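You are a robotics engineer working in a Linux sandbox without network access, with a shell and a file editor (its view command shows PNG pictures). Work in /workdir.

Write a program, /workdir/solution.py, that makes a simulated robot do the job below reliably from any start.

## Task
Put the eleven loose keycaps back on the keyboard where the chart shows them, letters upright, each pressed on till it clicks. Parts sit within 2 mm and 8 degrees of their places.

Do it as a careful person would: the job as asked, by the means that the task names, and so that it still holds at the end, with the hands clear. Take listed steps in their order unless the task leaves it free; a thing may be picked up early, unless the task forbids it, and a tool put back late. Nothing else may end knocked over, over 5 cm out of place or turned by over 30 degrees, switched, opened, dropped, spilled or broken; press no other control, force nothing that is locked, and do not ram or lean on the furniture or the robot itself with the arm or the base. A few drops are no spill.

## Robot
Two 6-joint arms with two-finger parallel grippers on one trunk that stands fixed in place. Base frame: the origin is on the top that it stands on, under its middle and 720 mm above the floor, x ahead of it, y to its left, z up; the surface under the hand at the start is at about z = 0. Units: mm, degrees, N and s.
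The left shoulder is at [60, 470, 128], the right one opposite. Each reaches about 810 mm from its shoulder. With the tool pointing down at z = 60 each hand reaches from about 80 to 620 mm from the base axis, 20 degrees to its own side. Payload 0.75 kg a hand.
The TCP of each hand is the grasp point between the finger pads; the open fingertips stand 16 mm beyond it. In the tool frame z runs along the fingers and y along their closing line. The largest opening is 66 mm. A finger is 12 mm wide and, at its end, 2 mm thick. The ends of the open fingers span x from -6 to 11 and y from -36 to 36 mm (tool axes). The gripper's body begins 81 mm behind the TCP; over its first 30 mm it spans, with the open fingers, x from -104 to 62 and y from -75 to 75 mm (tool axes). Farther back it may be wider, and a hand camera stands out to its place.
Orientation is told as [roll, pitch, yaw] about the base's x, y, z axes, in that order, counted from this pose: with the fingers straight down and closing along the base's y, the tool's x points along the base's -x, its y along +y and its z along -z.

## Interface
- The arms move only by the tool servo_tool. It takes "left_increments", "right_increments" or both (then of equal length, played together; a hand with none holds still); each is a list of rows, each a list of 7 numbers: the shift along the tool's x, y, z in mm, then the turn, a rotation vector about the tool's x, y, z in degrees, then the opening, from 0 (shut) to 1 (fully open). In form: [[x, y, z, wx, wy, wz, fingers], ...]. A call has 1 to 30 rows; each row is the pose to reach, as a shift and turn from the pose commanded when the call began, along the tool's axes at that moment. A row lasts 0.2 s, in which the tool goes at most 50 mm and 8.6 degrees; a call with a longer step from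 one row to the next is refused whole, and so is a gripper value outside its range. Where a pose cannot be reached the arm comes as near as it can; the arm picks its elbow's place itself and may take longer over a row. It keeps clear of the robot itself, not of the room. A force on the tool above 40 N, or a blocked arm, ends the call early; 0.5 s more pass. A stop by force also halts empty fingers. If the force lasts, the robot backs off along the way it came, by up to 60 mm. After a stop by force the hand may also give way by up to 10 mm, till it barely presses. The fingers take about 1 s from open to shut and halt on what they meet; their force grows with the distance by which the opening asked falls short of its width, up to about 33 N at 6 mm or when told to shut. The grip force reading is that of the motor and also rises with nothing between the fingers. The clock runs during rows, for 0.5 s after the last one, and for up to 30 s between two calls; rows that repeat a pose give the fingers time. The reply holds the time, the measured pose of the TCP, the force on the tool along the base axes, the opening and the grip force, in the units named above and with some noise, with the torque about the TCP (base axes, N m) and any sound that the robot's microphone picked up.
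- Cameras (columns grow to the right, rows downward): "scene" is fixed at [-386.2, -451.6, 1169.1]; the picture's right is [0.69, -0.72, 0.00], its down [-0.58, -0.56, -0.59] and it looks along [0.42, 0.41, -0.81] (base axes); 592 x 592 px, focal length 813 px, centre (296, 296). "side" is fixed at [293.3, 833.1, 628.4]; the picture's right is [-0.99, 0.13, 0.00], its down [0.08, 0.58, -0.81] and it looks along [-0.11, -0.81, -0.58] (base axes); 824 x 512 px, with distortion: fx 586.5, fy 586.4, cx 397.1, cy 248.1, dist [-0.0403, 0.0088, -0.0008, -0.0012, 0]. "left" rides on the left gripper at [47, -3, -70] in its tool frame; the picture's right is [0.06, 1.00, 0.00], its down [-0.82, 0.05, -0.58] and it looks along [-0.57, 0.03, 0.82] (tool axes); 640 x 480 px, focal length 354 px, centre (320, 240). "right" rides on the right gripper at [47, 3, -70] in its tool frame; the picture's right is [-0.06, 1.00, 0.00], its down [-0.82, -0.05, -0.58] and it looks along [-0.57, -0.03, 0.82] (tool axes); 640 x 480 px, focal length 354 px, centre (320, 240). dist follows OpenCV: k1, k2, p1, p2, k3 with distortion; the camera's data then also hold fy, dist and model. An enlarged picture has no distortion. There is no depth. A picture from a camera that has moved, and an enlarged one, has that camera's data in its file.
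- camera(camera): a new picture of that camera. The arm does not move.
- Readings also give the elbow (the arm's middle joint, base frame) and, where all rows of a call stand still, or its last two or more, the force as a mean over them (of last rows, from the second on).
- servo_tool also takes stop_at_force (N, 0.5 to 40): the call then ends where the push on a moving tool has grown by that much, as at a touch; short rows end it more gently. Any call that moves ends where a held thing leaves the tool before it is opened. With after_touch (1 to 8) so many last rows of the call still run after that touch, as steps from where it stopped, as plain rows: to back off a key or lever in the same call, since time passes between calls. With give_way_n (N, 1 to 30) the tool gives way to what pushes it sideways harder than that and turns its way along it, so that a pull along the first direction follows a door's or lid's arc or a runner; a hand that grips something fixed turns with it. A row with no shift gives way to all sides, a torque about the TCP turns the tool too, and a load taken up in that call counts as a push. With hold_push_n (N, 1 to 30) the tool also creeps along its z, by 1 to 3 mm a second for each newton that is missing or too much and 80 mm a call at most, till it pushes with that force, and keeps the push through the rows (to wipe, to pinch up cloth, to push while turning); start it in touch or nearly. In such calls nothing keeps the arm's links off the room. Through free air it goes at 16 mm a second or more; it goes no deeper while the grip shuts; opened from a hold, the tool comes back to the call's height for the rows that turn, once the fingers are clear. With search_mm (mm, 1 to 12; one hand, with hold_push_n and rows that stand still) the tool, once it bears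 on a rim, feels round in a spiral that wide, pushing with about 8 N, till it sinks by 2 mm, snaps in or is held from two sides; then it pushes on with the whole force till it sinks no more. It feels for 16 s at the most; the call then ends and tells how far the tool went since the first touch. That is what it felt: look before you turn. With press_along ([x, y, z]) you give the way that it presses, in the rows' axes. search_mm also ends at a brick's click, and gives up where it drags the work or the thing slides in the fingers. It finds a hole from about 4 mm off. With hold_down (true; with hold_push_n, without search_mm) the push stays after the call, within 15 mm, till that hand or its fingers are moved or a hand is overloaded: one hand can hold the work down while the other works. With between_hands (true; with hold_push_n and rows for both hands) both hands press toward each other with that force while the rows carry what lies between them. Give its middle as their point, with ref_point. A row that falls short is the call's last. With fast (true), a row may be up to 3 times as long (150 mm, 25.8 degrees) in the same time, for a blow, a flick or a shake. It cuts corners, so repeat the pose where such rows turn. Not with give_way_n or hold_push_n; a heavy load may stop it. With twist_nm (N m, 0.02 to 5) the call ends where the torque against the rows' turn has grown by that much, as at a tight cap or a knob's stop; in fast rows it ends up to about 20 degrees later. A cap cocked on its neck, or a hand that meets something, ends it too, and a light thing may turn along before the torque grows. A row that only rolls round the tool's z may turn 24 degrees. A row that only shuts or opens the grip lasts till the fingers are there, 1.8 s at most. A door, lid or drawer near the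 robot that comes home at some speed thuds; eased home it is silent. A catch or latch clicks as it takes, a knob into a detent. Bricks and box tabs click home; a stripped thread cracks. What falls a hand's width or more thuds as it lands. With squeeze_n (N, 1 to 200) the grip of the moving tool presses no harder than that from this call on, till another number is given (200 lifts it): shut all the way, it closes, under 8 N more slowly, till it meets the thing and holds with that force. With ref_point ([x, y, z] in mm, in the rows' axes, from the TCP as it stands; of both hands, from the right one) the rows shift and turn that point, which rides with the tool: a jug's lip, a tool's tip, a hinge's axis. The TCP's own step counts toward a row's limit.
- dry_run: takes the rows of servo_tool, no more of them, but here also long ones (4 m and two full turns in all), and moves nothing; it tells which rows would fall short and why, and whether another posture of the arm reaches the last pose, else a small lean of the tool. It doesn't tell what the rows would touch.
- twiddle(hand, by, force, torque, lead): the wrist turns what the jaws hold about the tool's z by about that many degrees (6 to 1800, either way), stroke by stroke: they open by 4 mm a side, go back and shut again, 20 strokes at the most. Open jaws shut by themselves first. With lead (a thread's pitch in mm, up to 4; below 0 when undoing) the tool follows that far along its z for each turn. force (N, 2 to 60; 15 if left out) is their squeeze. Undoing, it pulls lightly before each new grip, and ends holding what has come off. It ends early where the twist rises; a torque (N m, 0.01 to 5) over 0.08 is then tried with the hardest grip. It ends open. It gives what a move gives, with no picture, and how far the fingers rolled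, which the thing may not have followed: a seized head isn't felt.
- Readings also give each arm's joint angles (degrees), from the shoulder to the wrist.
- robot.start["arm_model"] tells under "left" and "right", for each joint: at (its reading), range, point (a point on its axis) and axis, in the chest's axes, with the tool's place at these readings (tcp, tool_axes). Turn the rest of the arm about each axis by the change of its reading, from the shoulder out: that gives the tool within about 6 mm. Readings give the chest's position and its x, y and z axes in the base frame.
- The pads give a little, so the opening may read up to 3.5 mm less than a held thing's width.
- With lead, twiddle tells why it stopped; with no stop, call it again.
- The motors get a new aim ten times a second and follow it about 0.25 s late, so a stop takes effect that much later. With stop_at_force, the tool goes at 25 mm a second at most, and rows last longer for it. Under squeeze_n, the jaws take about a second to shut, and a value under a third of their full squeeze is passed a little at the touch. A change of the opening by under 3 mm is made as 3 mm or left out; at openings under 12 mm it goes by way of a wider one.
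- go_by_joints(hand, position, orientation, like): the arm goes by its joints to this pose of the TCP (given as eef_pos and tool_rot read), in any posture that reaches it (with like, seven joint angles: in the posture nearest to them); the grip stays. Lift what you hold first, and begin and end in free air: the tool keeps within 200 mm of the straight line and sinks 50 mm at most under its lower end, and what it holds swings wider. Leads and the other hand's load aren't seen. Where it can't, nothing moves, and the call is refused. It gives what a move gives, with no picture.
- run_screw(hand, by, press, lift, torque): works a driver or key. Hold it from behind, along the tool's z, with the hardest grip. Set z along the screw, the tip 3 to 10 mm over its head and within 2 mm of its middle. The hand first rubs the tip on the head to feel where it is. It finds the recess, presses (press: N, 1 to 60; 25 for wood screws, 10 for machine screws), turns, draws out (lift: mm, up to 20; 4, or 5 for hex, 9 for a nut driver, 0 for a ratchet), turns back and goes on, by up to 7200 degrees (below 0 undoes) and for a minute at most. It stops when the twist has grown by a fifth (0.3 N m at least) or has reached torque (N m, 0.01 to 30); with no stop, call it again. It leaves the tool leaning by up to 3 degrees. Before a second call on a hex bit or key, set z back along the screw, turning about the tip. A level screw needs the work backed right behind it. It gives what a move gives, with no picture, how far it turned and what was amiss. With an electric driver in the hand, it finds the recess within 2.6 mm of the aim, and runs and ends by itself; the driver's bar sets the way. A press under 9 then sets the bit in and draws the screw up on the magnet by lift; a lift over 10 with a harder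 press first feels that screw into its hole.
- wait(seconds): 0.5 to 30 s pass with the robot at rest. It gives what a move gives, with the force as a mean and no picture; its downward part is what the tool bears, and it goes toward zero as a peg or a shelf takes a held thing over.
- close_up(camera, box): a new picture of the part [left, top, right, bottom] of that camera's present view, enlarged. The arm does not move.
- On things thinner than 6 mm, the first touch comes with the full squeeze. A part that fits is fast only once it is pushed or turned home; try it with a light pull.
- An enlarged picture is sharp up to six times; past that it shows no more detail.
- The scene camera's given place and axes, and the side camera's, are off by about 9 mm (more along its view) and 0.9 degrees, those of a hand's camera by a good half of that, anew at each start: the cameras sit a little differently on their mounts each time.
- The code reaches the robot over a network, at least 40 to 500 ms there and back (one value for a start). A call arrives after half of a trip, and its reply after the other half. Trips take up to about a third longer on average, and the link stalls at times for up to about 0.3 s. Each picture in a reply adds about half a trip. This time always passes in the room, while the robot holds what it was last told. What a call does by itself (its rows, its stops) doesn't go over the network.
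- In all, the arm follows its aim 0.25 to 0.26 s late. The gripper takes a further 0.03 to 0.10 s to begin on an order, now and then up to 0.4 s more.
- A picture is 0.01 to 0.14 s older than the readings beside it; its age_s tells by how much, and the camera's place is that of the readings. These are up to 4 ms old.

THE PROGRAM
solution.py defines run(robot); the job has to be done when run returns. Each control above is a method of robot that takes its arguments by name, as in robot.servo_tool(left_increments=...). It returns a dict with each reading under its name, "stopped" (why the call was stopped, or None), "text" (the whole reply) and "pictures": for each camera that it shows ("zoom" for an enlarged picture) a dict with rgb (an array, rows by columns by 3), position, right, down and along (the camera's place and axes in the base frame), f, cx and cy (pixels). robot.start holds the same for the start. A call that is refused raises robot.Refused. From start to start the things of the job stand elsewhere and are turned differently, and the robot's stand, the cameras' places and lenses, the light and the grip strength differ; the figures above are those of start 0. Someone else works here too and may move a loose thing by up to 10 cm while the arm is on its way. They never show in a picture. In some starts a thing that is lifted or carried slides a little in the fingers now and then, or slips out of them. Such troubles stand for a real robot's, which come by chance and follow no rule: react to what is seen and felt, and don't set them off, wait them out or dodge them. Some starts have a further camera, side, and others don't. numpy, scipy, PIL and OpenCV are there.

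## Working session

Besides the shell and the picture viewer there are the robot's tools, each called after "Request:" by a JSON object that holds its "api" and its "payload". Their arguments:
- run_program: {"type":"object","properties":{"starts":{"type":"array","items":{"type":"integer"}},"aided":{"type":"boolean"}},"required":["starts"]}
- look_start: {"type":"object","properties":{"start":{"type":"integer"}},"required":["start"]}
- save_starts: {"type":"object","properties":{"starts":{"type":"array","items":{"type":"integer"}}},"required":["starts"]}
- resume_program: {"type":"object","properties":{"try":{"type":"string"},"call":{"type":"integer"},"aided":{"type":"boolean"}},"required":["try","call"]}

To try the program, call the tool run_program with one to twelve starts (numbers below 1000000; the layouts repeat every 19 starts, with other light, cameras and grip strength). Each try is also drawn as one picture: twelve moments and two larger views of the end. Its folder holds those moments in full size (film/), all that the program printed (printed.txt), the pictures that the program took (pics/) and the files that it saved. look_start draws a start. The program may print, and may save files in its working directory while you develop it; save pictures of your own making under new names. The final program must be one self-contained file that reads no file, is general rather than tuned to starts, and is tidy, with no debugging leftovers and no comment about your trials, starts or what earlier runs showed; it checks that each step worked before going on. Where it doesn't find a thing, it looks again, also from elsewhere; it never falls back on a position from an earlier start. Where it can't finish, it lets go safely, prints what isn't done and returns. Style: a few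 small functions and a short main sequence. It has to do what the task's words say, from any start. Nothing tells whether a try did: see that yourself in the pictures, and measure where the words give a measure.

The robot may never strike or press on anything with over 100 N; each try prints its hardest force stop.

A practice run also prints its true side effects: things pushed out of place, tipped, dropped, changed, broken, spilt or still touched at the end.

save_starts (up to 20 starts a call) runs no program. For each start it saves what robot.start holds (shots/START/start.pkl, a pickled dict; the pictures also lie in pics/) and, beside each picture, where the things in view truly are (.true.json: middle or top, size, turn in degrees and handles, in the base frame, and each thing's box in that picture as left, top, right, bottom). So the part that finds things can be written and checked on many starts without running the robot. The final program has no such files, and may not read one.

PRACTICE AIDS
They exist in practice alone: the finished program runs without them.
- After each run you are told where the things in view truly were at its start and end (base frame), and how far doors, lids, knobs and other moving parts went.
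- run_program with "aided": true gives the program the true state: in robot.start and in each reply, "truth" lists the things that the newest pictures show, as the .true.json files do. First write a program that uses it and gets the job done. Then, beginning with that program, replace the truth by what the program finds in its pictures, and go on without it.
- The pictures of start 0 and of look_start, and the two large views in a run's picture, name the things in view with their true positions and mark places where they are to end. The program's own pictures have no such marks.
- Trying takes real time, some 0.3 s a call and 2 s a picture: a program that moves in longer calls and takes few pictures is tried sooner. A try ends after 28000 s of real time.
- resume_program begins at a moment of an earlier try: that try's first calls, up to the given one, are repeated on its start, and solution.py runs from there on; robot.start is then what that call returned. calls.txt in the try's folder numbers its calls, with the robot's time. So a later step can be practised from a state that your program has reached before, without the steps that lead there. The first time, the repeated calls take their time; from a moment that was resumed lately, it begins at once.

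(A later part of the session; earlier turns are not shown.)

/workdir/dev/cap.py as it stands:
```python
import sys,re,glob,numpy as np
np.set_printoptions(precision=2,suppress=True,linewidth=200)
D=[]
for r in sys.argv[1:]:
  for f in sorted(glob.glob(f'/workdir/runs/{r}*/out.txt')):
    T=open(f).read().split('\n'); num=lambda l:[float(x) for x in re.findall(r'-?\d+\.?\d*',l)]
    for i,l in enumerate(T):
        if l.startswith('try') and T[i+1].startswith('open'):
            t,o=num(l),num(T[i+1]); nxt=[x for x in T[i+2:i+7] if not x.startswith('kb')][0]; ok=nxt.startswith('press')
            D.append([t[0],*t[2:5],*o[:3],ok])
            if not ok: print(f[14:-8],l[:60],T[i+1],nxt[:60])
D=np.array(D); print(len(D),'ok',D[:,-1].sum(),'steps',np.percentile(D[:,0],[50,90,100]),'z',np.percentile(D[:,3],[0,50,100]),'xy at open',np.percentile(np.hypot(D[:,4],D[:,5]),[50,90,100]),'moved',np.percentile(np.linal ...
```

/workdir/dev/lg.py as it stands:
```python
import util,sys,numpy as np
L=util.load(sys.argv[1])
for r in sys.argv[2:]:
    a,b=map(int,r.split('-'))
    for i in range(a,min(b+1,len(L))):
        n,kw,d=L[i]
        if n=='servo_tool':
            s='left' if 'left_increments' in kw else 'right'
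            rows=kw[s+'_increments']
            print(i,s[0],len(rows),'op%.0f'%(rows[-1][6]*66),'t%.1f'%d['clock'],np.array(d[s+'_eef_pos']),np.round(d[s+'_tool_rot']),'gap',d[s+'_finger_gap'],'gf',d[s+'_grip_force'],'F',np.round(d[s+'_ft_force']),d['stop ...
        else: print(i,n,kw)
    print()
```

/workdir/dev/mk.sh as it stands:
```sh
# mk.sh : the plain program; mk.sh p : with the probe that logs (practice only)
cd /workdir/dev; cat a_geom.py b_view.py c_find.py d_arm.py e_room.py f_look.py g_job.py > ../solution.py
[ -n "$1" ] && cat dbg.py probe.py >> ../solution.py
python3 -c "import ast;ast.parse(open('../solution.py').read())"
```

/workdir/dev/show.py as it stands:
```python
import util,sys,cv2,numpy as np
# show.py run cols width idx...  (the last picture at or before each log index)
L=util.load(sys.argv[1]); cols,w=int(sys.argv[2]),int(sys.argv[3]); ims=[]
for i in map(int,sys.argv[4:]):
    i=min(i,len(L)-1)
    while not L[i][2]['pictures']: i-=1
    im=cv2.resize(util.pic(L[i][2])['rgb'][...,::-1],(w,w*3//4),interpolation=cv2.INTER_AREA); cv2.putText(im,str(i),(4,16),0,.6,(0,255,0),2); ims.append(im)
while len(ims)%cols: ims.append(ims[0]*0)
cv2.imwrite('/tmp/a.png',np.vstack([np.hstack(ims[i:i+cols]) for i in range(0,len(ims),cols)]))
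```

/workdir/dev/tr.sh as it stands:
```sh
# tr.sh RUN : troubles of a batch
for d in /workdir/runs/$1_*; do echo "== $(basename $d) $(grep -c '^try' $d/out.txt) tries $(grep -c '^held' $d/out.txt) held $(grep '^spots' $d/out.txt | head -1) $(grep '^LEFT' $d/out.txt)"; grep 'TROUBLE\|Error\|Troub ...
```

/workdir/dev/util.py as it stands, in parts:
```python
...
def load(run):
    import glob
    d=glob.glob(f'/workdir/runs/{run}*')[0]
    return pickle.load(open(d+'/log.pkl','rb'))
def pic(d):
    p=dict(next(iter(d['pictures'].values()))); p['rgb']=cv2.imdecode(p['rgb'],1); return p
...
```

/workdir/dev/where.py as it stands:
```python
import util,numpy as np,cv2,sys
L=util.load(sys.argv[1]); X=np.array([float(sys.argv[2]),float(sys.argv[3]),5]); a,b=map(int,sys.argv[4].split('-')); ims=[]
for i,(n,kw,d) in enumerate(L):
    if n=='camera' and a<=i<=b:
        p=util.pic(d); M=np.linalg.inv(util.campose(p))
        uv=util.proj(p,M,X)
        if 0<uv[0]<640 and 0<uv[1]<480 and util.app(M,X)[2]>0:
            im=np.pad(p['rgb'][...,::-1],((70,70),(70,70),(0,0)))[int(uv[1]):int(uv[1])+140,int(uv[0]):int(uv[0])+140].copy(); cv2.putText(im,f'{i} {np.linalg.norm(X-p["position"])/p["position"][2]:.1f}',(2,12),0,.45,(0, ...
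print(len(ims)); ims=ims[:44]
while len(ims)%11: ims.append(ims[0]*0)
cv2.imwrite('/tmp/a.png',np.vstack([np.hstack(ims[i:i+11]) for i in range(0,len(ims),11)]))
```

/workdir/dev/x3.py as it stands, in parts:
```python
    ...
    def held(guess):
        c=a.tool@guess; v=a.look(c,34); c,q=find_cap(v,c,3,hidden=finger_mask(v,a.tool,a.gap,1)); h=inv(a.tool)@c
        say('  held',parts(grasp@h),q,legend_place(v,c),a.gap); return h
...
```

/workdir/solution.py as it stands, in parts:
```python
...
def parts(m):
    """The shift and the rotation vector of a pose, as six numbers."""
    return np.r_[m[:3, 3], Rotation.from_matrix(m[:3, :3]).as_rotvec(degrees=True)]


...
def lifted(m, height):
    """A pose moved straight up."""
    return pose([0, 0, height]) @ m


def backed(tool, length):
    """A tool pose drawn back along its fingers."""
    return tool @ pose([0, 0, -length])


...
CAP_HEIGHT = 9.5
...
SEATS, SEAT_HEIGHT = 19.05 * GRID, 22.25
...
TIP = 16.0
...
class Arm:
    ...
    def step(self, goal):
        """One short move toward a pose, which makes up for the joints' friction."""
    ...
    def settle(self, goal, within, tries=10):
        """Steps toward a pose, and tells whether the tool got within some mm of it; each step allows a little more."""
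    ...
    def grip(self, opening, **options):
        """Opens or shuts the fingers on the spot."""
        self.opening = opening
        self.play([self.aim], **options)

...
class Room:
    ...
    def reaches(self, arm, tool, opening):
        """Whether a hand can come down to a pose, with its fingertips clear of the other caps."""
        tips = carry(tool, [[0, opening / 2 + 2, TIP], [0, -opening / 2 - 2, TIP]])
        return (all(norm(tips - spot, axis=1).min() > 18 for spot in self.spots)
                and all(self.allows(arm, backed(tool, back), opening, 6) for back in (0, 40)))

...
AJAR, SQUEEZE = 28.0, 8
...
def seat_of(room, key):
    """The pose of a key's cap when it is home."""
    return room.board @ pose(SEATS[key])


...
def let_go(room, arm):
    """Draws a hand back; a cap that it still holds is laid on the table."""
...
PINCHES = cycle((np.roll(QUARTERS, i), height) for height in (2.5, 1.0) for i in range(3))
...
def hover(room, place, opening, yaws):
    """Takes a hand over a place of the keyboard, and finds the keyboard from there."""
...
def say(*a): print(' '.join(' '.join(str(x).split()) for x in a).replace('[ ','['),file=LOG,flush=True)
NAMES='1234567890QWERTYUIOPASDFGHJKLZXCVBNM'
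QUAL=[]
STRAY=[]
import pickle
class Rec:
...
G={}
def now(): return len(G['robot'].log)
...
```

Request:
{"api": "run_program", "payload": {"starts": [133,134,135,136,137,138,140,141,142,143,144,145]}}

```text
start 133: the program ran to its end; ended at 1041 s after 629 calls; force stops 0; side effects: none; picture: runs/023_start133/film.png
truly, at the start (base frame, mm): keycap middle [238.0, -261.0, 5.0], turned -15.0 degrees; keycap middle [533.0, 345.0, 5.0], turned 143.0 degrees; keycap middle [215.0, 353.0, 5.0], turned -26.0 degrees; keycap middle [338.0, -146.0, 5.0], turned -107.0 degrees; keycap middle [432.0, -283.0, 5.0], turned -132.0 degrees; keycap middle [391.0, 332.0, 5.0], turned -7.0 degrees; keycap middle [291.0, -240.0, 5.0], turned -65.0 degrees; keycap middle [226.0, 142.0, 5.0], turned 149.0 degrees; keycap middle [137.0, 195.0, 5.0], turned -28.0 degrees; keycap middle [348.0, -260.0, 5.0], turned 89.0 degrees; keycap middle [179.0, -144.0, 5.0], turned 128.0 degrees; keyboard middle [342.0, 40.0, 16.0], turned -90.0 degrees; layout chart middle [512.0, 49.0, 89.0], turned -98.0 degrees
truly, at the end (base frame, mm): keycap middle [361.0, 145.0, 27.0], turned -89.0 degrees; keycap middle [361.0, 107.0, 27.0], turned -90.0 degrees; keycap middle [361.0, 88.0, 27.0], turned -89.0 degrees; keycap middle [361.0, 50.0, 27.0], turned -89.0 degrees; keycap middle [361.0, -27.0, 27.0], turned -89.0 degrees; keycap middle [342.0, 140.0, 27.0], turned -90.0 degrees; keycap middle [342.0, 83.0, 27.0], turned -88.0 degrees; keycap middle [342.0, 64.0, 27.0], turned -88.0 degrees; keycap middle [342.0, 7.0, 27.0], turned -90.0 degrees; keycap middle [323.0, 93.0, 27.0], turned -90.0 degrees; keycap middle [323.0, 54.0, 27.0], turned -90.0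 degrees; keyboard middle [342.0, 40.0, 16.0], turned -90.0 degrees; layout chart middle [512.0, 49.0, 89.0], turned -98.0 degrees

start 134: the program ran to its end; ended at 1146 s after 809 calls; force stops 0; side effects: none; picture: runs/023_start134/film.png
truly, at the start (base frame, mm): keycap middle [175.0, -102.0, 5.0], turned -60.0 degrees; keycap middle [282.0, 419.0, 5.0], turned 142.0 degrees; keycap middle [413.0, 371.0, 5.0], turned 9.0 degrees; keycap middle [348.0, -186.0, 5.0], turned -42.0 degrees; keycap middle [494.0, -303.0, 5.0], turned -4.0 degrees; keycap middle [441.0, 249.0, 5.0], turned 11.0 degrees; keycap middle [322.0, -258.0, 5.0], turned -75.0 degrees; keycap middle [217.0, 257.0, 5.0], turned 73.0 degrees; keycap middle [209.0, 52.0, 5.0], turned 176.0 degrees; keycap middle [410.0, -152.0, 5.0], turned -66.0 degrees; keycap middle [141.0, 12.0, 5.0], turned 68.0 degrees; keyboard middle [342.0, 40.0, 16.0], turned -90.0 degrees; layout chart middle [567.0, -17.0, 89.0], turned -95.0 degrees
truly, at the end (base frame, mm): keycap middle [361.0, 145.0, 27.0], turned -90.0 degrees; keycap middle [361.0, 107.0, 27.0], turned -89.0 degrees; keycap middle [361.0, 88.0, 27.0], turned -91.0 degrees; keycap middle [361.0, 50.0, 27.0], turned -90.0 degrees; keycap middle [361.0, -27.0, 27.0], turned -90.0 degrees; keycap middle [342.0, 140.0, 27.0], turned -90.0 degrees; keycap middle [342.0, 83.0, 27.0], turned -91.0 degrees; keycap middle [342.0, 64.0, 27.0], turned -90.0 degrees; keycap middle [342.0, 7.0, 27.0], turned -90.0 degrees; keycap middle [323.0, 92.0, 27.0], turned -90.0 degrees; keycap middle [323.0, 54.0, 27.0], turned -90.0 degrees; keyboard middle [342.0, 40.0, 16.0], turned -90.0 degrees

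start 135: the program ran to its end; ended at 755 s after 541 calls; force stops 0; side effects: none; picture: runs/023_start135/film.png
truly, at the start (base frame, mm): keycap middle [103.0, -123.0, 5.0], turned 139.0 degrees; keycap middle [329.0, 444.0, 5.0], turned 33.0 degrees; keycap middle [366.0, 290.0, 5.0], turned 178.0 degrees; keycap middle [355.0, -220.0, 5.0], turned 102.0 degrees; keycap middle [505.0, -345.0, 5.0], turned -178.0 degrees; keycap middle [436.0, 259.0, 5.0], turned 149.0 degrees; keycap middle [337.0, -307.0, 5.0], turned -49.0 degrees; keycap middle [389.0, 357.0, 5.0], turned 47.0 degrees; keycap middle [230.0, 242.0, 5.0], turned -15.0 degrees; keycap middle [317.0, -247.0, 5.0], turned 170.0 degrees; keycap middle [320.0, -181.0, 5.0], turned 122.0 degrees; keyboard middle [342.0, 40.0, 16.0], turned -90.0 degrees; layout chart middle [555.0, -12.0, 89.0], turned -96.0 degrees
truly, at the end (base frame, mm): keycap middle [361.0, 145.0, 27.0], turned -90.0 degrees; keycap middle [361.0, 107.0, 27.0], turned -90.0 degrees; keycap middle [361.0, 88.0, 27.0], turned -89.0 degrees; keycap middle [361.0, 50.0, 27.0], turned -90.0 degrees; keycap middle [361.0, -27.0, 27.0], turned -89.0 degrees; keycap middle [342.0, 140.0, 27.0], turned -90.0 degrees; keycap middle [342.0, 83.0, 27.0], turned -90.0 degrees; keycap middle [342.0, 64.0, 27.0], turned -95.0 degrees; keycap middle [342.0, 7.0, 27.0], turned -91.0 degrees; keycap middle [323.0, 93.0, 27.0], turned -90.0 degrees; keycap middle [323.0, 54.0, 27.0], turned -91.0 degrees; keyboard middle [342.0, 40.0, 16.0], turned -90.0 degrees

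start 136: the program ran to its end; ended at 735 s after 455 calls; force stops 0; side effects: none; picture: runs/023_start136/film.png
truly, at the start (base frame, mm): keycap middle [143.0, -260.0, 5.0], turned -60.0 degrees; keycap middle [414.0, 338.0, 5.0], turned 53.0 degrees; keycap middle [224.0, 257.0, 5.0], turned 93.0 degrees; keycap middle [292.0, -159.0, 5.0], turned -138.0 degrees; keycap middle [255.0, -200.0, 5.0], turned 33.0 degrees; keycap middle [350.0, 253.0, 5.0], turned 41.0 degrees; keycap middle [201.0, -252.0, 5.0], turned -13.0 degrees; keycap middle [60.0, 214.0, 5.0], turned 154.0 degrees; keycap middle [144.0, 136.0, 5.0], turned 15.0 degrees; keycap middle [398.0, -203.0, 5.0], turned -132.0 degrees; keycap middle [124.0, -81.0, 5.0], turned 78.0 degrees; layout chart middle [488.0, 83.0, 89.0], turned -88.0 degrees; keyboard middle [242.0, 40.0, 16.0], turned -90.0 degrees
truly, at the end (base frame, mm): keycap middle [261.0, 145.0, 27.0], turned -89.0 degrees; keycap middle [261.0, 107.0, 27.0], turned -89.0 degrees; keycap middle [261.0, 88.0, 27.0], turned -91.0 degrees; keycap middle [261.0, 50.0, 27.0], turned -93.0 degrees; keycap middle [261.0, -27.0, 27.0], turned -91.0 degrees; keycap middle [242.0, 140.0, 27.0], turned -90.0 degrees; keycap middle [242.0, 83.0, 27.0], turned -89.0 degrees; keycap middle [242.0, 64.0, 27.0], turned -90.0 degrees; keycap middle [242.0, 7.0, 27.0], turned -90.0 degrees; keycap middle [223.0, 92.0, 27.0], turned -90.0 degrees; keycap middle [223.0, 54.0, 27.0], turned -91.0 degrees; layout chart middle [488.0, 83.0, 89.0], turned -88.0 degrees; keyboard middle [242.0, 40.0, 16.0], turned -90.0 degrees

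start 137: the program ran to its end; ended at 664 s after 510 calls; force stops 0; side effects: none; picture: runs/023_start137/film.png
truly, at the start (base frame, mm): keycap middle [71.0, -182.0, 5.0], turned -27.0 degrees; keycap middle [254.0, 379.0, 5.0], turned -135.0 degrees; keycap middle [136.0, 335.0, 5.0], turned -114.0 degrees; keycap middle [78.0, -65.0, 5.0], turned 86.0 degrees; keycap middle [335.0, -299.0, 5.0], turned -128.0 degrees; keycap middle [319.0, 283.0, 5.0], turned -164.0 degrees; keycap middle [141.0, -309.0, 5.0], turned -135.0 degrees; keycap middle [71.0, 250.0, 5.0], turned 100.0 degrees; keycap middle [119.0, 227.0, 5.0], turned -104.0 degrees; keycap middle [267.0, -288.0, 5.0], turned 68.0 degrees; keycap middle [52.0, -134.0, 5.0], turned -77.0 degrees; layout chart middle [388.0, 3.0, 89.0], turned -102.0 degrees; keyboard middle [192.0, 40.0, 16.0], turned -90.0 degrees
truly, at the end (base frame, mm): keycap middle [211.0, 145.0, 27.0], turned -90.0 degrees; keycap middle [211.0, 107.0, 27.0], turned -86.0 degrees; keycap middle [211.0, 88.0, 27.0], turned -93.0 degrees; keycap middle [211.0, 49.0, 27.0], turned -86.0 degrees; keycap middle [211.0, -27.0, 27.0], turned -90.0 degrees; keycap middle [192.0, 140.0, 27.0], turned -92.0 degrees; keycap middle [192.0, 83.0, 27.0], turned -88.0 degrees; keycap middle [192.0, 64.0, 27.0], turned -90.0 degrees; keycap middle [192.0, 7.0, 27.0], turned -92.0 degrees; keycap middle [173.0, 92.0, 27.0], turned -90.0 degrees; keycap middle [173.0, 54.0, 27.0], turned -91.0 degrees; layout chart middle [388.0, 3.0, 89.0], turned -102.0 degrees; keyboard middle [192.0, 40.0, 16.0], turned -90.0 degrees

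start 138: the program ran to its end; ended at 1286 s after 897 calls; force stops 0; side effects: none; picture: runs/023_start138/film.png
truly, at the start (base frame, mm): keycap middle [183.0, -100.0, 5.0], turned 46.0 degrees; keycap middle [412.0, 275.0, 5.0], turned -23.0 degrees; keycap middle [386.0, 345.0, 5.0], turned 74.0 degrees; keycap middle [456.0, -119.0, 5.0], turned -48.0 degrees; keycap middle [326.0, -231.0, 5.0], turned -145.0 degrees; keycap middle [441.0, 341.0, 5.0], turned -67.0 degrees; keycap middle [240.0, -172.0, 5.0], turned -81.0 degrees; keycap middle [263.0, 297.0, 5.0], turned -96.0 degrees; keycap middle [113.0, 235.0, 5.0], turned 135.0 degrees; keycap middle [411.0, -200.0, 5.0], turned 148.0 degrees; keycap middle [204.0, -61.0, 5.0], turned -171.0 degrees; keyboard middle [342.0, 40.0, 16.0], turned -90.0 degrees; layout chart middle [592.0, 15.0, 89.0], turned -81.0 degrees
truly, at the end (base frame, mm): keycap middle [361.0, 143.0, 27.0], turned -92.0 degrees; keycap middle [361.0, 105.0, 27.0], turned -90.0 degrees; keycap middle [361.0, 86.0, 27.0], turned -90.0 degrees; keycap middle [361.0, 48.0, 27.0], turned -92.0 degrees; keycap middle [361.0, -28.0, 27.0], turned -90.0 degrees; keycap middle [342.0, 139.0, 27.0], turned -90.0 degrees; keycap middle [342.0, 82.0, 27.0], turned -91.0 degrees; keycap middle [342.0, 63.0, 27.0], turned -90.0 degrees; keycap middle [342.0, 5.0, 27.0], turned -91.0 degrees; keycap middle [323.0, 91.0, 27.0], turned -90.0 degrees; keycap middle [323.0, 53.0, 27.0], turned -90.0 degrees; keyboard middle [342.0, 39.0, 16.0], turned -90.0 degrees

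start 140: the program ran to its end; ended at 932 s after 577 calls; force stops 0; side effects: none; picture: runs/023_start140/film.png
truly, at the start (base frame, mm): keycap middle [215.0, -275.0, 5.0], turned -51.0 degrees; keycap middle [380.0, 329.0, 5.0], turned -86.0 degrees; keycap middle [308.0, 423.0, 5.0], turned 100.0 degrees; keycap middle [265.0, -191.0, 5.0], turned -62.0 degrees; keycap middle [350.0, -310.0, 5.0], turned -9.0 degrees; keycap middle [366.0, 260.0, 5.0], turned -29.0 degrees; keycap middle [273.0, -454.0, 5.0], turned 12.0 degrees; keycap middle [191.0, 81.0, 5.0], turned -15.0 degrees; keycap middle [320.0, 239.0, 5.0], turned -176.0 degrees; keycap middle [390.0, -278.0, 5.0], turned -38.0 degrees; keycap middle [165.0, -115.0, 5.0], turned 39.0 degrees; layout chart middle [453.0, -19.0, 89.0], turned -90.0 degrees; keyboard middle [292.0, -10.0, 16.0], turned -90.0 degrees
truly, at the end (base frame, mm): keycap middle [311.0, 95.0, 27.0], turned -89.0 degrees; keycap middle [311.0, 57.0, 27.0], turned -90.0 degrees; keycap middle [311.0, 38.0, 27.0], turned -89.0 degrees; keycap middle [311.0, 0.0, 27.0], turned -90.0 degrees; keycap middle [311.0, -77.0, 27.0], turned -90.0 degrees; keycap middle [292.0, 90.0, 27.0], turned -91.0 degrees; keycap middle [292.0, 33.0, 27.0], turned -90.0 degrees; keycap middle [292.0, 14.0, 27.0], turned -90.0 degrees; keycap middle [292.0, -43.0, 27.0], turned -90.0 degrees; keycap middle [273.0, 42.0, 27.0], turned -91.0 degrees; keycap middle [273.0, 4.0, 27.0], turned -89.0 degrees; layout chart middle [453.0, -19.0, 89.0], turned -90.0 degrees; keyboard middle [292.0, -10.0, 16.0], turned -90.0 degrees

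start 141: the program ran to its end; ended at 952 s after 718 calls; force stops 0; side effects: none; picture: runs/023_start141/film.png
truly, at the start (base frame, mm): keycap middle [203.0, -239.0, 5.0], turned -40.0 degrees; keycap middle [420.0, 359.0, 5.0], turned -40.0 degrees; keycap middle [110.0, 344.0, 5.0], turned 72.0 degrees; keycap middle [252.0, -157.0, 5.0], turned -116.0 degrees; keycap middle [333.0, -158.0, 5.0], turned -38.0 degrees; keycap middle [333.0, 263.0, 5.0], turned -134.0 degrees; keycap middle [146.0, -327.0, 5.0], turned -103.0 degrees; keycap middle [200.0, 300.0, 5.0], turned -64.0 degrees; keycap middle [63.0, 129.0, 5.0], turned 144.0 degrees; keycap middle [307.0, -203.0, 5.0], turned 90.0 degrees; keycap middle [78.0, -35.0, 5.0], turned -130.0 degrees; layout chart middle [484.0, 52.0, 89.0], turned -81.0 degrees; keyboard middle [242.0, 40.0, 16.0], turned -90.0 degrees
truly, at the end (base frame, mm): keycap middle [261.0, 145.0, 27.0], turned -90.0 degrees; keycap middle [261.0, 107.0, 27.0], turned -90.0 degrees; keycap middle [261.0, 88.0, 27.0], turned -90.0 degrees; keycap middle [261.0, 50.0, 27.0], turned -90.0 degrees; keycap middle [261.0, -27.0, 27.0], turned -90.0 degrees; keycap middle [242.0, 140.0, 27.0], turned -90.0 degrees; keycap middle [242.0, 83.0, 27.0], turned -90.0 degrees; keycap middle [242.0, 64.0, 27.0], turned -89.0 degrees; keycap middle [242.0, 7.0, 27.0], turned -91.0 degrees; keycap middle [223.0, 92.0, 27.0], turned -90.0 degrees; keycap middle [223.0, 54.0, 27.0], turned -95.0 degrees; layout chart middle [484.0, 52.0, 89.0], turned -81.0 degrees; keyboard middle [242.0, 40.0, 16.0], turned -90.0 degrees

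start 142: the program ran to its end; ended at 760 s after 549 calls; force stops 0; side effects: none; picture: runs/023_start142/film.png
truly, at the start (base frame, mm): keycap middle [216.0, -86.0, 5.0], turned -51.0 degrees; keycap middle [500.0, 346.0, 5.0], turned 127.0 degrees; keycap middle [371.0, 358.0, 5.0], turned 141.0 degrees; keycap middle [411.0, -161.0, 5.0], turned -61.0 degrees; keycap middle [492.0, -352.0, 5.0], turned -97.0 degrees; keycap middle [405.0, 298.0, 5.0], turned -89.0 degrees; keycap middle [245.0, -252.0, 5.0], turned -82.0 degrees; keycap middle [288.0, 318.0, 5.0], turned -125.0 degrees; keycap middle [242.0, 169.0, 5.0], turned 116.0 degrees; keycap middle [424.0, -259.0, 5.0], turned 23.0 degrees; keycap middle [301.0, -148.0, 5.0], turned 107.0 degrees; keyboard middle [342.0, 40.0, 16.0], turned -90.0 degrees; layout chart middle [577.0, 60.0, 89.0], turned -81.0 degrees
truly, at the end (base frame, mm): keycap middle [361.0, 145.0, 27.0], turned -90.0 degrees; keycap middle [361.0, 107.0, 27.0], turned -90.0 degrees; keycap middle [361.0, 88.0, 27.0], turned -91.0 degrees; keycap middle [361.0, 50.0, 27.0], turned -90.0 degrees; keycap middle [361.0, -27.0, 27.0], turned -90.0 degrees; keycap middle [342.0, 140.0, 27.0], turned -90.0 degrees; keycap middle [342.0, 83.0, 27.0], turned -90.0 degrees; keycap middle [342.0, 64.0, 27.0], turned -91.0 degrees; keycap middle [342.0, 7.0, 27.0], turned -93.0 degrees; keycap middle [323.0, 92.0, 27.0], turned -90.0 degrees; keycap middle [323.0, 54.0, 27.0], turned -90.0 degrees; keyboard middle [342.0, 40.0, 16.0], turned -90.0 degrees

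start 143: the program ran to its end; ended at 875 s after 606 calls; force stops 0; side effects: none; picture: runs/023_start143/film.png
truly, at the start (base frame, mm): keycap middle [222.0, -166.0, 5.0], turned 69.0 degrees; keycap middle [511.0, 301.0, 5.0], turned -153.0 degrees; keycap middle [294.0, 420.0, 5.0], turned -98.0 degrees; keycap middle [338.0, -31.0, 5.0], turned -147.0 degrees; keycap middle [320.0, -199.0, 5.0], turned -1.0 degrees; keycap middle [330.0, 190.0, 5.0], turned -80.0 degrees; keycap middle [254.0, -332.0, 5.0], turned -48.0 degrees; keycap middle [14.0, 259.0, 5.0], turned -84.0 degrees; keycap middle [143.0, 129.0, 5.0], turned 175.0 degrees; keycap middle [175.0, -181.0, 5.0], turned 140.0 degrees; keycap middle [248.0, -211.0, 5.0], turned -96.0 degrees; layout chart middle [472.0, 23.0, 89.0], turned -84.0 degrees; keyboard middle [242.0, 40.0, 16.0], turned -90.0 degrees
truly, at the end (base frame, mm): keycap middle [261.0, 145.0, 27.0], turned -90.0 degrees; keycap middle [261.0, 107.0, 27.0], turned -89.0 degrees; keycap middle [261.0, 88.0, 27.0], turned -91.0 degrees; keycap middle [261.0, 50.0, 27.0], turned -89.0 degrees; keycap middle [261.0, -27.0, 27.0], turned -87.0 degrees; keycap middle [242.0, 140.0, 27.0], turned -90.0 degrees; keycap middle [242.0, 83.0, 27.0], turned -88.0 degrees; keycap middle [242.0, 64.0, 27.0], turned -89.0 degrees; keycap middle [242.0, 7.0, 27.0], turned -90.0 degrees; keycap middle [223.0, 92.0, 27.0], turned -90.0 degrees; keycap middle [223.0, 54.0, 27.0], turned -91.0 degrees; keyboard middle [242.0, 40.0, 16.0], turned -90.0 degrees; layout chart middle [472.0, 23.0, 89.0], turned -84.0 degrees

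start 144: the program ran to its end; ended at 815 s after 505 calls; force stops 0; side effects: none; picture: runs/023_start144/film.png
truly, at the start (base frame, mm): keycap middle [318.0, -196.0, 5.0], turned 2.0 degrees; keycap middle [473.0, 261.0, 5.0], turned -111.0 degrees; keycap middle [229.0, 281.0, 5.0], turned 134.0 degrees; keycap middle [234.0, -146.0, 5.0], turned 171.0 degrees; keycap middle [217.0, -392.0, 5.0], turned 49.0 degrees; keycap middle [356.0, 168.0, 5.0], turned -136.0 degrees; keycap middle [343.0, -140.0, 5.0], turned 6.0 degrees; keycap middle [40.0, 214.0, 5.0], turned 111.0 degrees; keycap middle [160.0, 156.0, 5.0], turned 111.0 degrees; keycap middle [289.0, -160.0, 5.0], turned 18.0 degrees; keycap middle [112.0, -230.0, 5.0], turned 34.0 degrees; keyboard middle [242.0, 40.0, 16.0], turned -90.0 degrees; layout chart middle [495.0, -6.0, 89.0], turned -82.0 degrees
truly, at the end (base frame, mm): keycap middle [261.0, 145.0, 27.0], turned -90.0 degrees; keycap middle [261.0, 107.0, 27.0], turned -89.0 degrees; keycap middle [261.0, 88.0, 27.0], turned -90.0 degrees; keycap middle [261.0, 50.0, 27.0], turned -90.0 degrees; keycap middle [261.0, -27.0, 27.0], turned -90.0 degrees; keycap middle [242.0, 140.0, 27.0], turned -90.0 degrees; keycap middle [242.0, 83.0, 27.0], turned -90.0 degrees; keycap middle [242.0, 64.0, 27.0], turned -90.0 degrees; keycap middle [242.0, 7.0, 27.0], turned -90.0 degrees; keycap middle [223.0, 92.0, 27.0], turned -90.0 degrees; keycap middle [223.0, 54.0, 27.0], turned -90.0 degrees; keyboard middle [242.0, 40.0, 16.0], turned -90.0 degrees

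start 145: the program ran to its end; ended at 803 s after 518 calls; force stops 0; side effects: none; picture: runs/023_start145/film.png
truly, at the start (base frame, mm): keycap middle [82.0, -273.0, 5.0], turned 82.0 degrees; keycap middle [520.0, 186.0, 5.0], turned -173.0 degrees; keycap middle [317.0, 326.0, 5.0], turned -131.0 degrees; keycap middle [384.0, -264.0, 5.0], turned -98.0 degrees; keycap middle [424.0, -394.0, 5.0], turned -76.0 degrees; keycap middle [404.0, 211.0, 5.0], turned 154.0 degrees; keycap middle [299.0, -391.0, 5.0], turned 27.0 degrees; keycap middle [166.0, 154.0, 5.0], turned 132.0 degrees; keycap middle [125.0, 0.0, 5.0], turned 43.0 degrees; keycap middle [356.0, -417.0, 5.0], turned 83.0 degrees; keycap middle [247.0, -135.0, 5.0], turned -78.0 degrees; keyboard middle [342.0, -60.0, 16.0], turned -90.0 degrees; layout chart middle [486.0, -63.0, 89.0], turned -89.0 degrees
truly, at the end (base frame, mm): keycap middle [361.0, 45.0, 27.0], turned -90.0 degrees; keycap middle [361.0, 7.0, 27.0], turned -90.0 degrees; keycap middle [361.0, -12.0, 27.0], turned -89.0 degrees; keycap middle [361.0, -50.0, 27.0], turned -90.0 degrees; keycap middle [361.0, -127.0, 27.0], turned -89.0 degrees; keycap middle [342.0, 40.0, 27.0], turned -90.0 degrees; keycap middle [342.0, -17.0, 27.0], turned -89.0 degrees; keycap middle [342.0, -36.0, 27.0], turned -90.0 degrees; keycap middle [342.0, -93.0, 27.0], turned -89.0 degrees; keycap middle [323.0, -7.0, 27.0], turned -90.0 degrees; keycap middle [323.0, -46.0, 27.0], turned -90.0 degrees; keyboard middle [342.0, -60.0, 16.0], turned -90.0 degrees; layout chart middle [486.0, -63.0, 89.0], turned -89.0 degrees
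```

```bash
cd /workdir/dev; sh tr.sh 023 110 14; python3 cap.py 023 | tail -1; grep -v '^kb\|^down\|^held\|^hold\|^open\|^take' ../runs/023_start138/out.txt | cut -c1-110 | sed -n '6,200p' | grep -v '^try\|^pinch 1[67]' | head -70
```

```text
== 023_start133 10 tries 12 held spots 11 11 722 65 LEFT []
 1 (left hand): the held thing left the tool 108 [362. 142. 51.] 5.4
 24 (left hand): the held thing left the tool 529 [323. 199. 85.] 0.0
== 023_start134 11 tries 14 held spots 11 11 724 61 LEFT []
a cap does not sit well in the fingers 98 [247. 23. 29.] 14.7
 6 (left hand): the held thing left the tool 263 [276. -35. 71.] 0.0
a cap has turned in the fingers 290 [361. -26. 52.] 16.9
a cap does not sit well in the fingers 516 [441. 254. 30.] 14.7
 1 (left hand): the held thing left the tool 518 [442. 253. 51.] 0.0
 11 (left hand): the held thing left the tool 546 [363. 149. 63.] 0.0
== 023_start135 11 tries 11 held spots 11 11 730 69 LEFT []
== 023_start136 11 tries 11 held spots 11 11 622 59 LEFT []
== 023_start137 11 tries 11 held spots 11 11 572 59 LEFT []
a cap is not where it was 378 [142. 331. 49.] 29.9
== 023_start138 11 tries 14 held spots 11 11 715 62 LEFT []
 30 (left hand): the held thing left the tool 281 [359. 141. 71.] 0.0
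 2 (left hand): the held thing left the tool 363 [356. 106. 52.] 0.0
 5 (left hand): the held thing left the tool 470 [445. 241. 61.] 0.0
 18 (left hand): the held thing left the tool 547 [319. 11. 75.] 0.0
== 023_start140 11 tries 12 held spots 11 11 676 67 LEFT []
 14 (right hand): the held thing left the tool 191 [337. -126. 79.] 0.0
== 023_start141 11 tries 11 held spots 10 11 622 95 LEFT []
 18 (right hand): the held thing left the tool 108 [141. 52. 39.] 0.0
== 023_start142 11 tries 12 held spots 11 11 721 63 LEFT []
a cap is not where it was 87 [223. 51. 48.] 28.1
 19 (left hand): the held thing left the tool 416 [386. 149. 74.] 0.0
== 023_start143 11 tries 12 held spots 12 11 625 67 LEFT []
a cap is not where it was 402 [509. 300. 50.] 27.2
 7 (left hand): the held thing left the tool 424 [329. 280. 72.] 0.0
== 023_start144 10 tries 11 held spots 11 11 622 59 LEFT []
a cap is not where it was 128 [231. -150. 49.] 27.1
a cap has turned in the fingers 232 [263. 141. 55.] 16.9
 1 (left hand): the held thing left the tool 233 [262. 141. 55.] 0.0
== 023_start145 11 tries 11 held spots 11 11 724 63 LEFT []
130 ok 130.0 steps [ 5.  9. 16.] z [ 6.64 10.49 13.26] xy at open [0.79 1.58 2.35] moved [1.05 2.18 4.68]
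cap F [234.28 -174.74 0.3 -81.52] [1. 0.83] 65
relay right [0. 0. 90.] [220. 50. -90.]  
cap F [220.69 50. 0.48 -90.42] [1. 0.83] 89
press F 15.0 1 120
cap P [318.94 -234.25 0.65 -144.97] [0.99 0.84] 123
press P 14.4 1 154
cap C [404.37 -203.28 0.61 147.86] [1. 0.84] 156
relay right [0. 0. 90.] [220. 50. -90.]  
cap C [220.58 49.39 0.58 -90.22] [1. 0.84] 180
press C 13.5 1 212
cap Y [450.19 -122.05 0.98 -48.34] [1. 0.26] 215
relay right [0. 0. 90.] [220. 50. -90.]  
cap Y [221.88 48.3 0.42 -90.82] [1. 0.27] 231
press Y 14.3 1 262
cap Q [177.17 -101.68 1.15 45.44] [1. 0.53] 265
TROUBLE stopped in row 30 (left hand): the held thing left the tool; the commanded pose is now the measured on
check PFCY ? QA [-78.33 23.97 9.5 ] 0.4 0 288
lift_off [-78.33 23.97 9.5 ] 288
pinch 0.0
check PFCY ? QEA [-61.96 19.01 9.5 ] 0.79 1 312
lift_off [-61.96 19.01 9.5 ] 312
pinch 0.0
pinch 0.0
check PFCY ? QE [-62.1 17.78 9.5 ] 0.8 2 347
lift_off [-62.1 17.78 9.5 ] 347
pinch 0.0
TROUBLE stopped in row 2 (left hand): the held thing left the tool; the commanded pose is now the measured one
check PFCY ? QEA [-62.28 17.73 9.5 ] 0.8 3 371
lift_off [-62.28 17.73 9.5 ] 371
pinch 0.0
TROUBLE stopped in row 2 (left hand): the held thing left the tool; the commanded pose is now the measured one
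check PFCY ? QEA [-64.37 18.19 9.5 ] 0.79 4 395
lift_off [-64.37 18.19 9.5 ] 395
pinch 0.0
pinch 0.0
check PFCY ? QE [-64.91 18.36 9.5 ] 0.79 5 426
lift_off [-64.91 18.36 9.5 ] 426
pinch 0.0
pinch 14.1
spots 7 7 715 456
cap Q [444.38 99.74 0.44 -88.81] [1. 0.53] 458
TROUBLE stopped in row 5 (left hand): the held thing left the tool; the commanded pose is now the measured one
check PFCY ? QA None 0.1 6 478
spots 7 7 717 481
cap B [198.27 -62.6 0.88 -171.78] [1. 0.77] 484
relay right [17. -15. 99.] [220. 25. -90.]  afresh
cap B [221.91 23.48 0.49 -79.02] [1. 0.77] 505
press B 15.2 1 533
cap K [109.46 233.29 1.28 134.46] [1. 0.63] 535
TROUBLE stopped in row 18 (left hand): the held thing left the tool; the commanded pose is now the measured on
check BYPFC ? QA None 0.09 7 554
spots 6 6 717 558
cap G [260. 294.73 0.42 -96.77] [1. 0.85] 561
press G 12.2 1 586
cap E [407.82 271.7 1.52 -22.97] [0.99 0.78] 588
press E 13.0 1 627
cap R [382.29 341.83 1.11 73.54] [0.99 0.79] 629
press R 9.2 1 662
cap A [437.88 337.43 0.63 -67.36] [1. 0.41] 664
pinch 15.7
press A 14.7 1 699
tipped [414. 160.] (array([411.2 , 160.22, 0.33, 27.2 ]), 'wall') 703
relay left [16. -0. 179.] [220. 50. -90.]  
tipped [220. 50.] (array([219.97, 47.37, 0.58, -88.59]), 'wall') 728
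relay left [0. 32. 0.] [220. 75. 90.] ROLL 
cap Q [219.55 76.11 0.93 88.08] [1. 0.52] 748
press Q 7.9 1 778
nothing [269. 137.] None 782
check BQERYPAFGC ?  None 0.06 8 789
spots 1 1 717 804
```

```bash
cd /workdir/dev; tail -32 ../runs/023_start138/out.txt | grep -v '^kb\|^down\|^held\|^hold\|^open\|^take'| cut -c1-110; echo; grep '^spots\|^cap\|^nothing\|^tipped\|^relay\|TROUBLE' ../runs/023_start141/out.txt | cut -c1-90; grep -h '^nothing' ../runs/02[123]*/out.txt; python3 show.py 023_start138 4 320 779 780 781 782 805 806 807 808
```

```text
press Q 7.9 1 778
nothing [269. 137.] None 782
check BQERYPAFGC ?  None 0.06 8 789
spots 1 1 717 804
tipped [142. -2.] (array([141.48, 0.79, 0.4 , 58.54]), 'top') 809
relay left [62. -0. 169.] [245. 25. 0.] ROLL 
pinch 17.3
tipped [245. 25.] (array([243.83, 24.89, 0.27, -1.01]), 'wall') 832
relay left [0. 32. 0.] [220. 75. 90.] ROLL 
pinch 17.3
cap K [222.6 74.76 0.76 -177.7 ] [1. 0.64] 855
pinch 15.4
try 7 0 [-0.02 -0.2 8.29 -0.09 -0.11 0.12] [5.9 -10.3 -1. ]
press K 12.6 1 887
check BQERYPAFGKC ?  None 0.06 9 896
spots 0 0 717 896
LEFT []

spots 10 11 622 95
cap F [138.05 -326.36 0.88 -102.92] [1. 0.82] 98
relay right [-20. -23. -78.] [120. 50. -90.]  
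TROUBLE stopped in row 18 (right hand): the held thing left the tool; the commanded pose i
spots 10 11 622 132
cap Q [195.26 -238.62 2.37 -40.3 ] [1. 0.53] 135
relay right [0. 0. 90.] [95. 75. -90.]  
cap Q [95.2 73.13 1.04 -90.21] [1. 0.54] 154
cap C [299.96 -203.81 1.54 89.54] [0.99 0.84] 192
cap Y [245.37 -156.73 1.2 -116.5 ] [1. 0.26] 222
cap B [72.01 -35.3 0.73 -130.75] [1. 0.76] 259
relay right [-22. 22. 88.] [120. 0. -90.]  
cap B [117.74 -0.45 0.83 -89.15] [1. 0.76] 279
cap P [326.54 -157.85 1.54 -38.25] [1. 0.84] 312
cap K [56.28 128.5 2.39 143.91] [1. 0.63] 348
cap G [193.9 300.41 0.32 -63.71] [0.99 0.85] 391
cap A [326.4 263.62 1.19 -133.84] [1. 0.39] 427
cap E [413.12 360.07 0.79 -40.03] [0.99 0.79] 455
cap F [132.04 45.57 0.82 -86.27] [1. 0.82] 487
spots 1 1 622 568
nothing [124. 76.] None 574
spots 0 1 622 633
spots 1 1 622 657
cap R [104.49 344.02 0.22 71.91] [0.99 0.8 ] 659
relay left [-44. 0. 175.] [120. 50. 180.]  
cap R [121.52 50.48 1.07 -179.75] [0.99 0.81] 676
spots 0 0 622 717
nothing [72. -32.] None 230
nothing [70. -33.] None 402
nothing [124. 74.] None 571
nothing [71. -31.] None 687
nothing [64. -22.] None 275
nothing [59. -20.] None 350
nothing [129. 74.] None 553
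nothing [93. 353.] None 458
nothing [57. -14.] None 365
nothing [265. 142.] None 642
nothing [57. -16.] None 743
nothing [269. 137.] None 782
nothing [124. 76.] None 574
nothing [349. 695.] None 439
```

View /tmp/a.png

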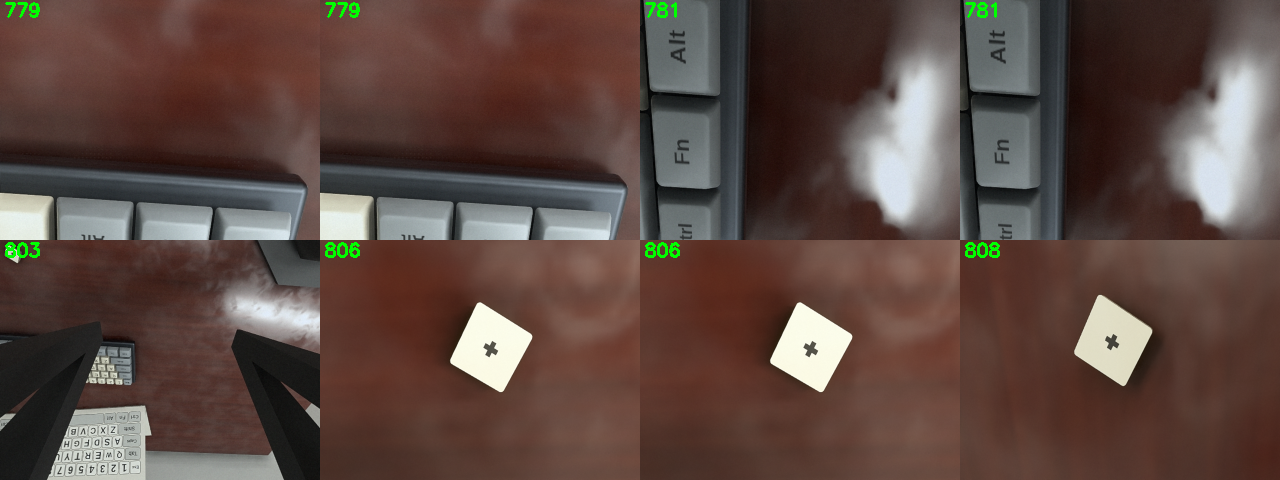

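```bash
cd /workdir/dev; python3 where.py 023_start141 104 344 40-660
```

```text
6
```

View /tmp/a.png

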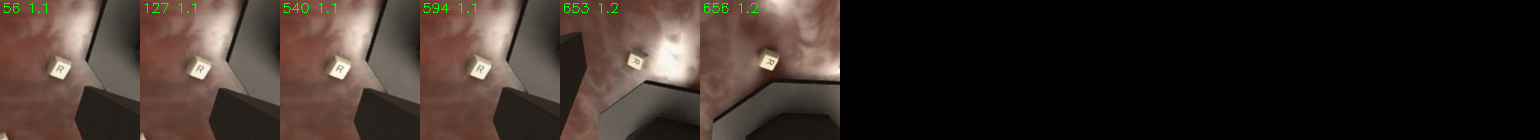

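```bash
cd /workdir/dev; python3 - <<'E'
import util,cv2,numpy as np
L=util.load('023_start138'); ims=[]
for i in range(282,456):
    n,kw,d=L[i]
    if n=='camera' and kw['camera']=='left' and util.pic(d)['position'][2]<220 or n=='camera' and util.pic(d)['position'][2]<190:
        m=util.pic(d)['rgb'][...,::-1][60:240,200:440]; m=cv2.resize(m,(400,300),interpolation=cv2.INTER_CUBIC); cv2.putText(m,f'{i} {kw["camera"]}',(4,16),0,.6,(0,255,0),2); ims.append(m)
while len(ims)%3: ims.append(ims[0]*0)
cv2.imwrite('/tmp/a.png',np.vstack([np.hstack(ims[i:i+3]) for i in range(0,len(ims),3)]))
E
python3 lg.py 023_start138 352-363 381-387 | cut -c1-125; grep -h '^lift_off' ../runs/02[0-3]*/out.txt -c | sort | uniq -c
```

```text
352 l 3 op36 t511.9 [359.8 101.2  51.6] [-3. -1. 84.] gap 35.8 gf 0.0 F [ 0. -0.  2.]   
353 l 1 op36 t512.7 [360.5 100.8  49.6] [-3. -1. 84.] gap 35.8 gf 0.2 F [ 0. -0.  2.]   
354 l 1 op0 t515.5 [361.2 102.4  47.5] [-3. -2. 84.] gap 0.0 gf 7.9 F [ 0. -0.  1.]   {'squeeze_n': 8}
355 l 2 op0 t516.6 [359.1 104.9  54.4] [-2. -2. 84.] gap 0.0 gf 8.4 F [ 1. -0. -3.]   
356 l 1 op18 t517.6 [359.1 104.7  55.6] [-2. -2. 84.] gap 17.0 gf 0.0 F [ 0.  1. -3.]   
357 l 2 op18 t518.6 [361.6 103.6  54.3] [-3. -1. 84.] gap 17.0 gf 0.1 F [ 4. -6. -1.]   
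358 l 1 op18 t519.5 [361.4 105.9  50.5] [-3. -1. 84.] gap 17.0 gf 0.1 F [ 5. -7. -1.]   
359 l 2 op18 t520.6 [361.8 105.4  46.6] [-3. -1. 84.] gap 17.0 gf 0.1 F [-1.  2.  0.]   
360 l 1 op18 t521.4 [361.4 105.9  45.7] [-3. -1. 84.] gap 17.0 gf 0.0 F [ 1. -2.  2.]   
361 l 1 op0 t522.4 [361.5 106.1  45.5] [-3. -2. 84.] gap 13.8 gf 7.2 F [ 0. -1.  2.]   {'squeeze_n': 8}
362 l 2 op0 t524.2 [361.2 109.8  51.9] [-2. -2. 84.] gap 0.0 gf 22.1 F [-2.  1. -0.] stopped in row 2 (left hand): the held t
363 l 3 op0 t525.5 [359.9 111.4  65.8] [-2. -3. 84.] gap 0.0 gf 21.5 F [-1. -1. -4.]   

381 l 1 op18 t554.5 [365.4 101.4  51.8] [ 1. -3. -6.] gap 17.0 gf 0.1 F [ 5. -6. -0.]   
382 l 2 op18 t555.5 [366.  101.9  46.3] [ 2. -3. -6.] gap 17.0 gf 0.1 F [0. 0. 1.]   
383 l 1 op18 t556.4 [365.5 101.9  45.1] [ 2. -3. -6.] gap 17.0 gf 0.1 F [ 0. -1.  2.]   
384 l 1 op0 t557.4 [365.  101.6  44.2] [ 1. -3. -6.] gap 14.4 gf 5.3 F [ 1. -2.  4.]   {'squeeze_n': 8}
385 l 2 op0 t559.1 [363.2 104.3  52.7] [ 2. -2. -6.] gap 0.0 gf 18.5 F [ 1. -2.  2.] stopped in row 2 (left hand): the held t
386 l 3 op0 t560.4 [362.5 105.8  65.9] [ 3. -2. -6.] gap 0.0 gf 18.6 F [ 1.  1. -4.]   
387 l 12 op0 t563.6 [320.  406.5 232.4] [ 2. -2. -4.] gap 0.0 gf 18.4 F [ 4. -1.  3.]   

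     27 0
      6 1
      1 2
      1 3
      1 6
```

View /tmp/a.png

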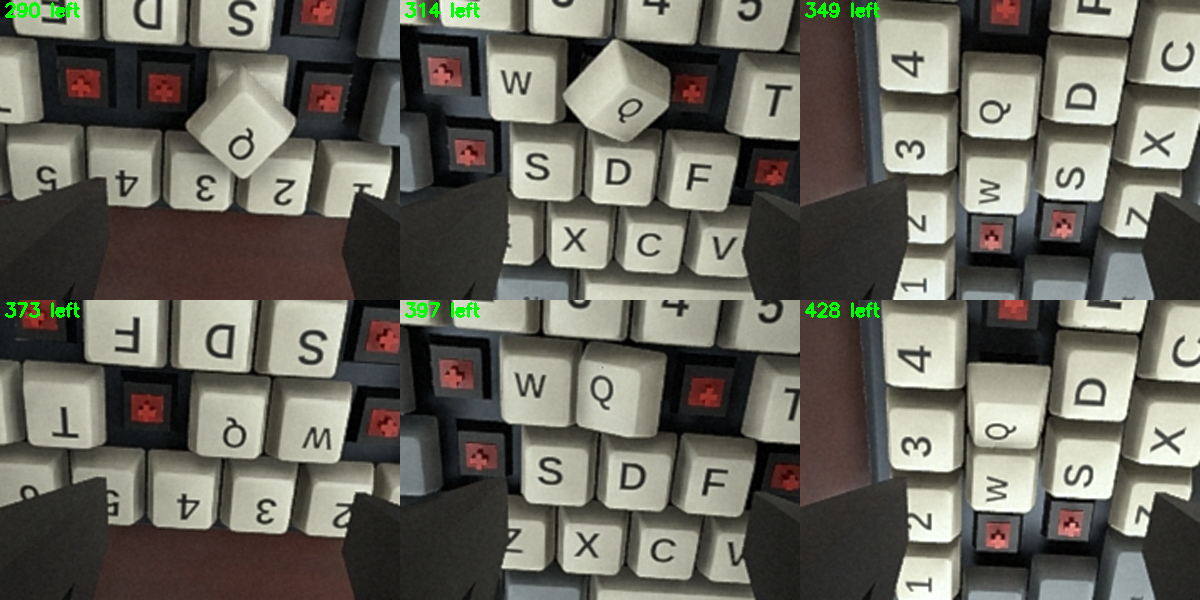

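```bash
cd /workdir/dev; mkdir -p v023; cp [a-g]_*.py v023/; cat > wrong.py <<'E'

VAR=cycle([(2.5,17.5,8),(3.7,17.0,8),(3.7,17.0,20),(2.5,17.5,20)])
def lift_off(room, place, holes):
    depth,opening,sq=G['var']
    yaws, height = next(PINCHES)
    arm, tool = hover(room, place + [0, 0, height], 36, yaws)
    hole = min(SEATS[list(holes)], key=lambda seat: norm(seat - place), default=None)
    say('lift',G['var'],place,hole,now())
    tool[:3, 3] = hole + [0, 0, TIP + CAP_HEIGHT - depth]
    arm.grip(opening)
    arm.settle(room.board @ backed(tool, 8), 0.5)
    arm.settle(room.board @ tool, 1.0, 7)
    e=parts(inv(room.board@tool)@arm.tool)[:3]; f=arm.force
    arm.grip(0, squeeze_n=sq); g=arm.gap
    e2=parts(inv(room.board@tool)@arm.tool)[:3]
    try: arm.step(lifted(arm.tool, 12))
    finally: say('HOLE',G['var'],e,f,e2,g,arm.gap,arm.clicks,now())
    let_go(room, arm)
_sos=set_on_stem
COUNT=[0]
def set_on_stem(room,arm,held,key):
    COUNT[0]+=1
    if COUNT[0]>9: raise SystemError('enough')
    G['var']=next(VAR); arm.clicks=0
    others=[k for k in room.bare-{key} if room.reaches(arm,lifted(seat_of(room,k),15)@inv(held.pose),AJAR)]
    _sos(room,arm,held,sample(others,1)[0])
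_adv=advance
def advance(room,spot,afresh): _adv(room,spot,False)
E
sh mk.sh p; cat wrong.py >> ../solution.py
```

```text
(no output)
```

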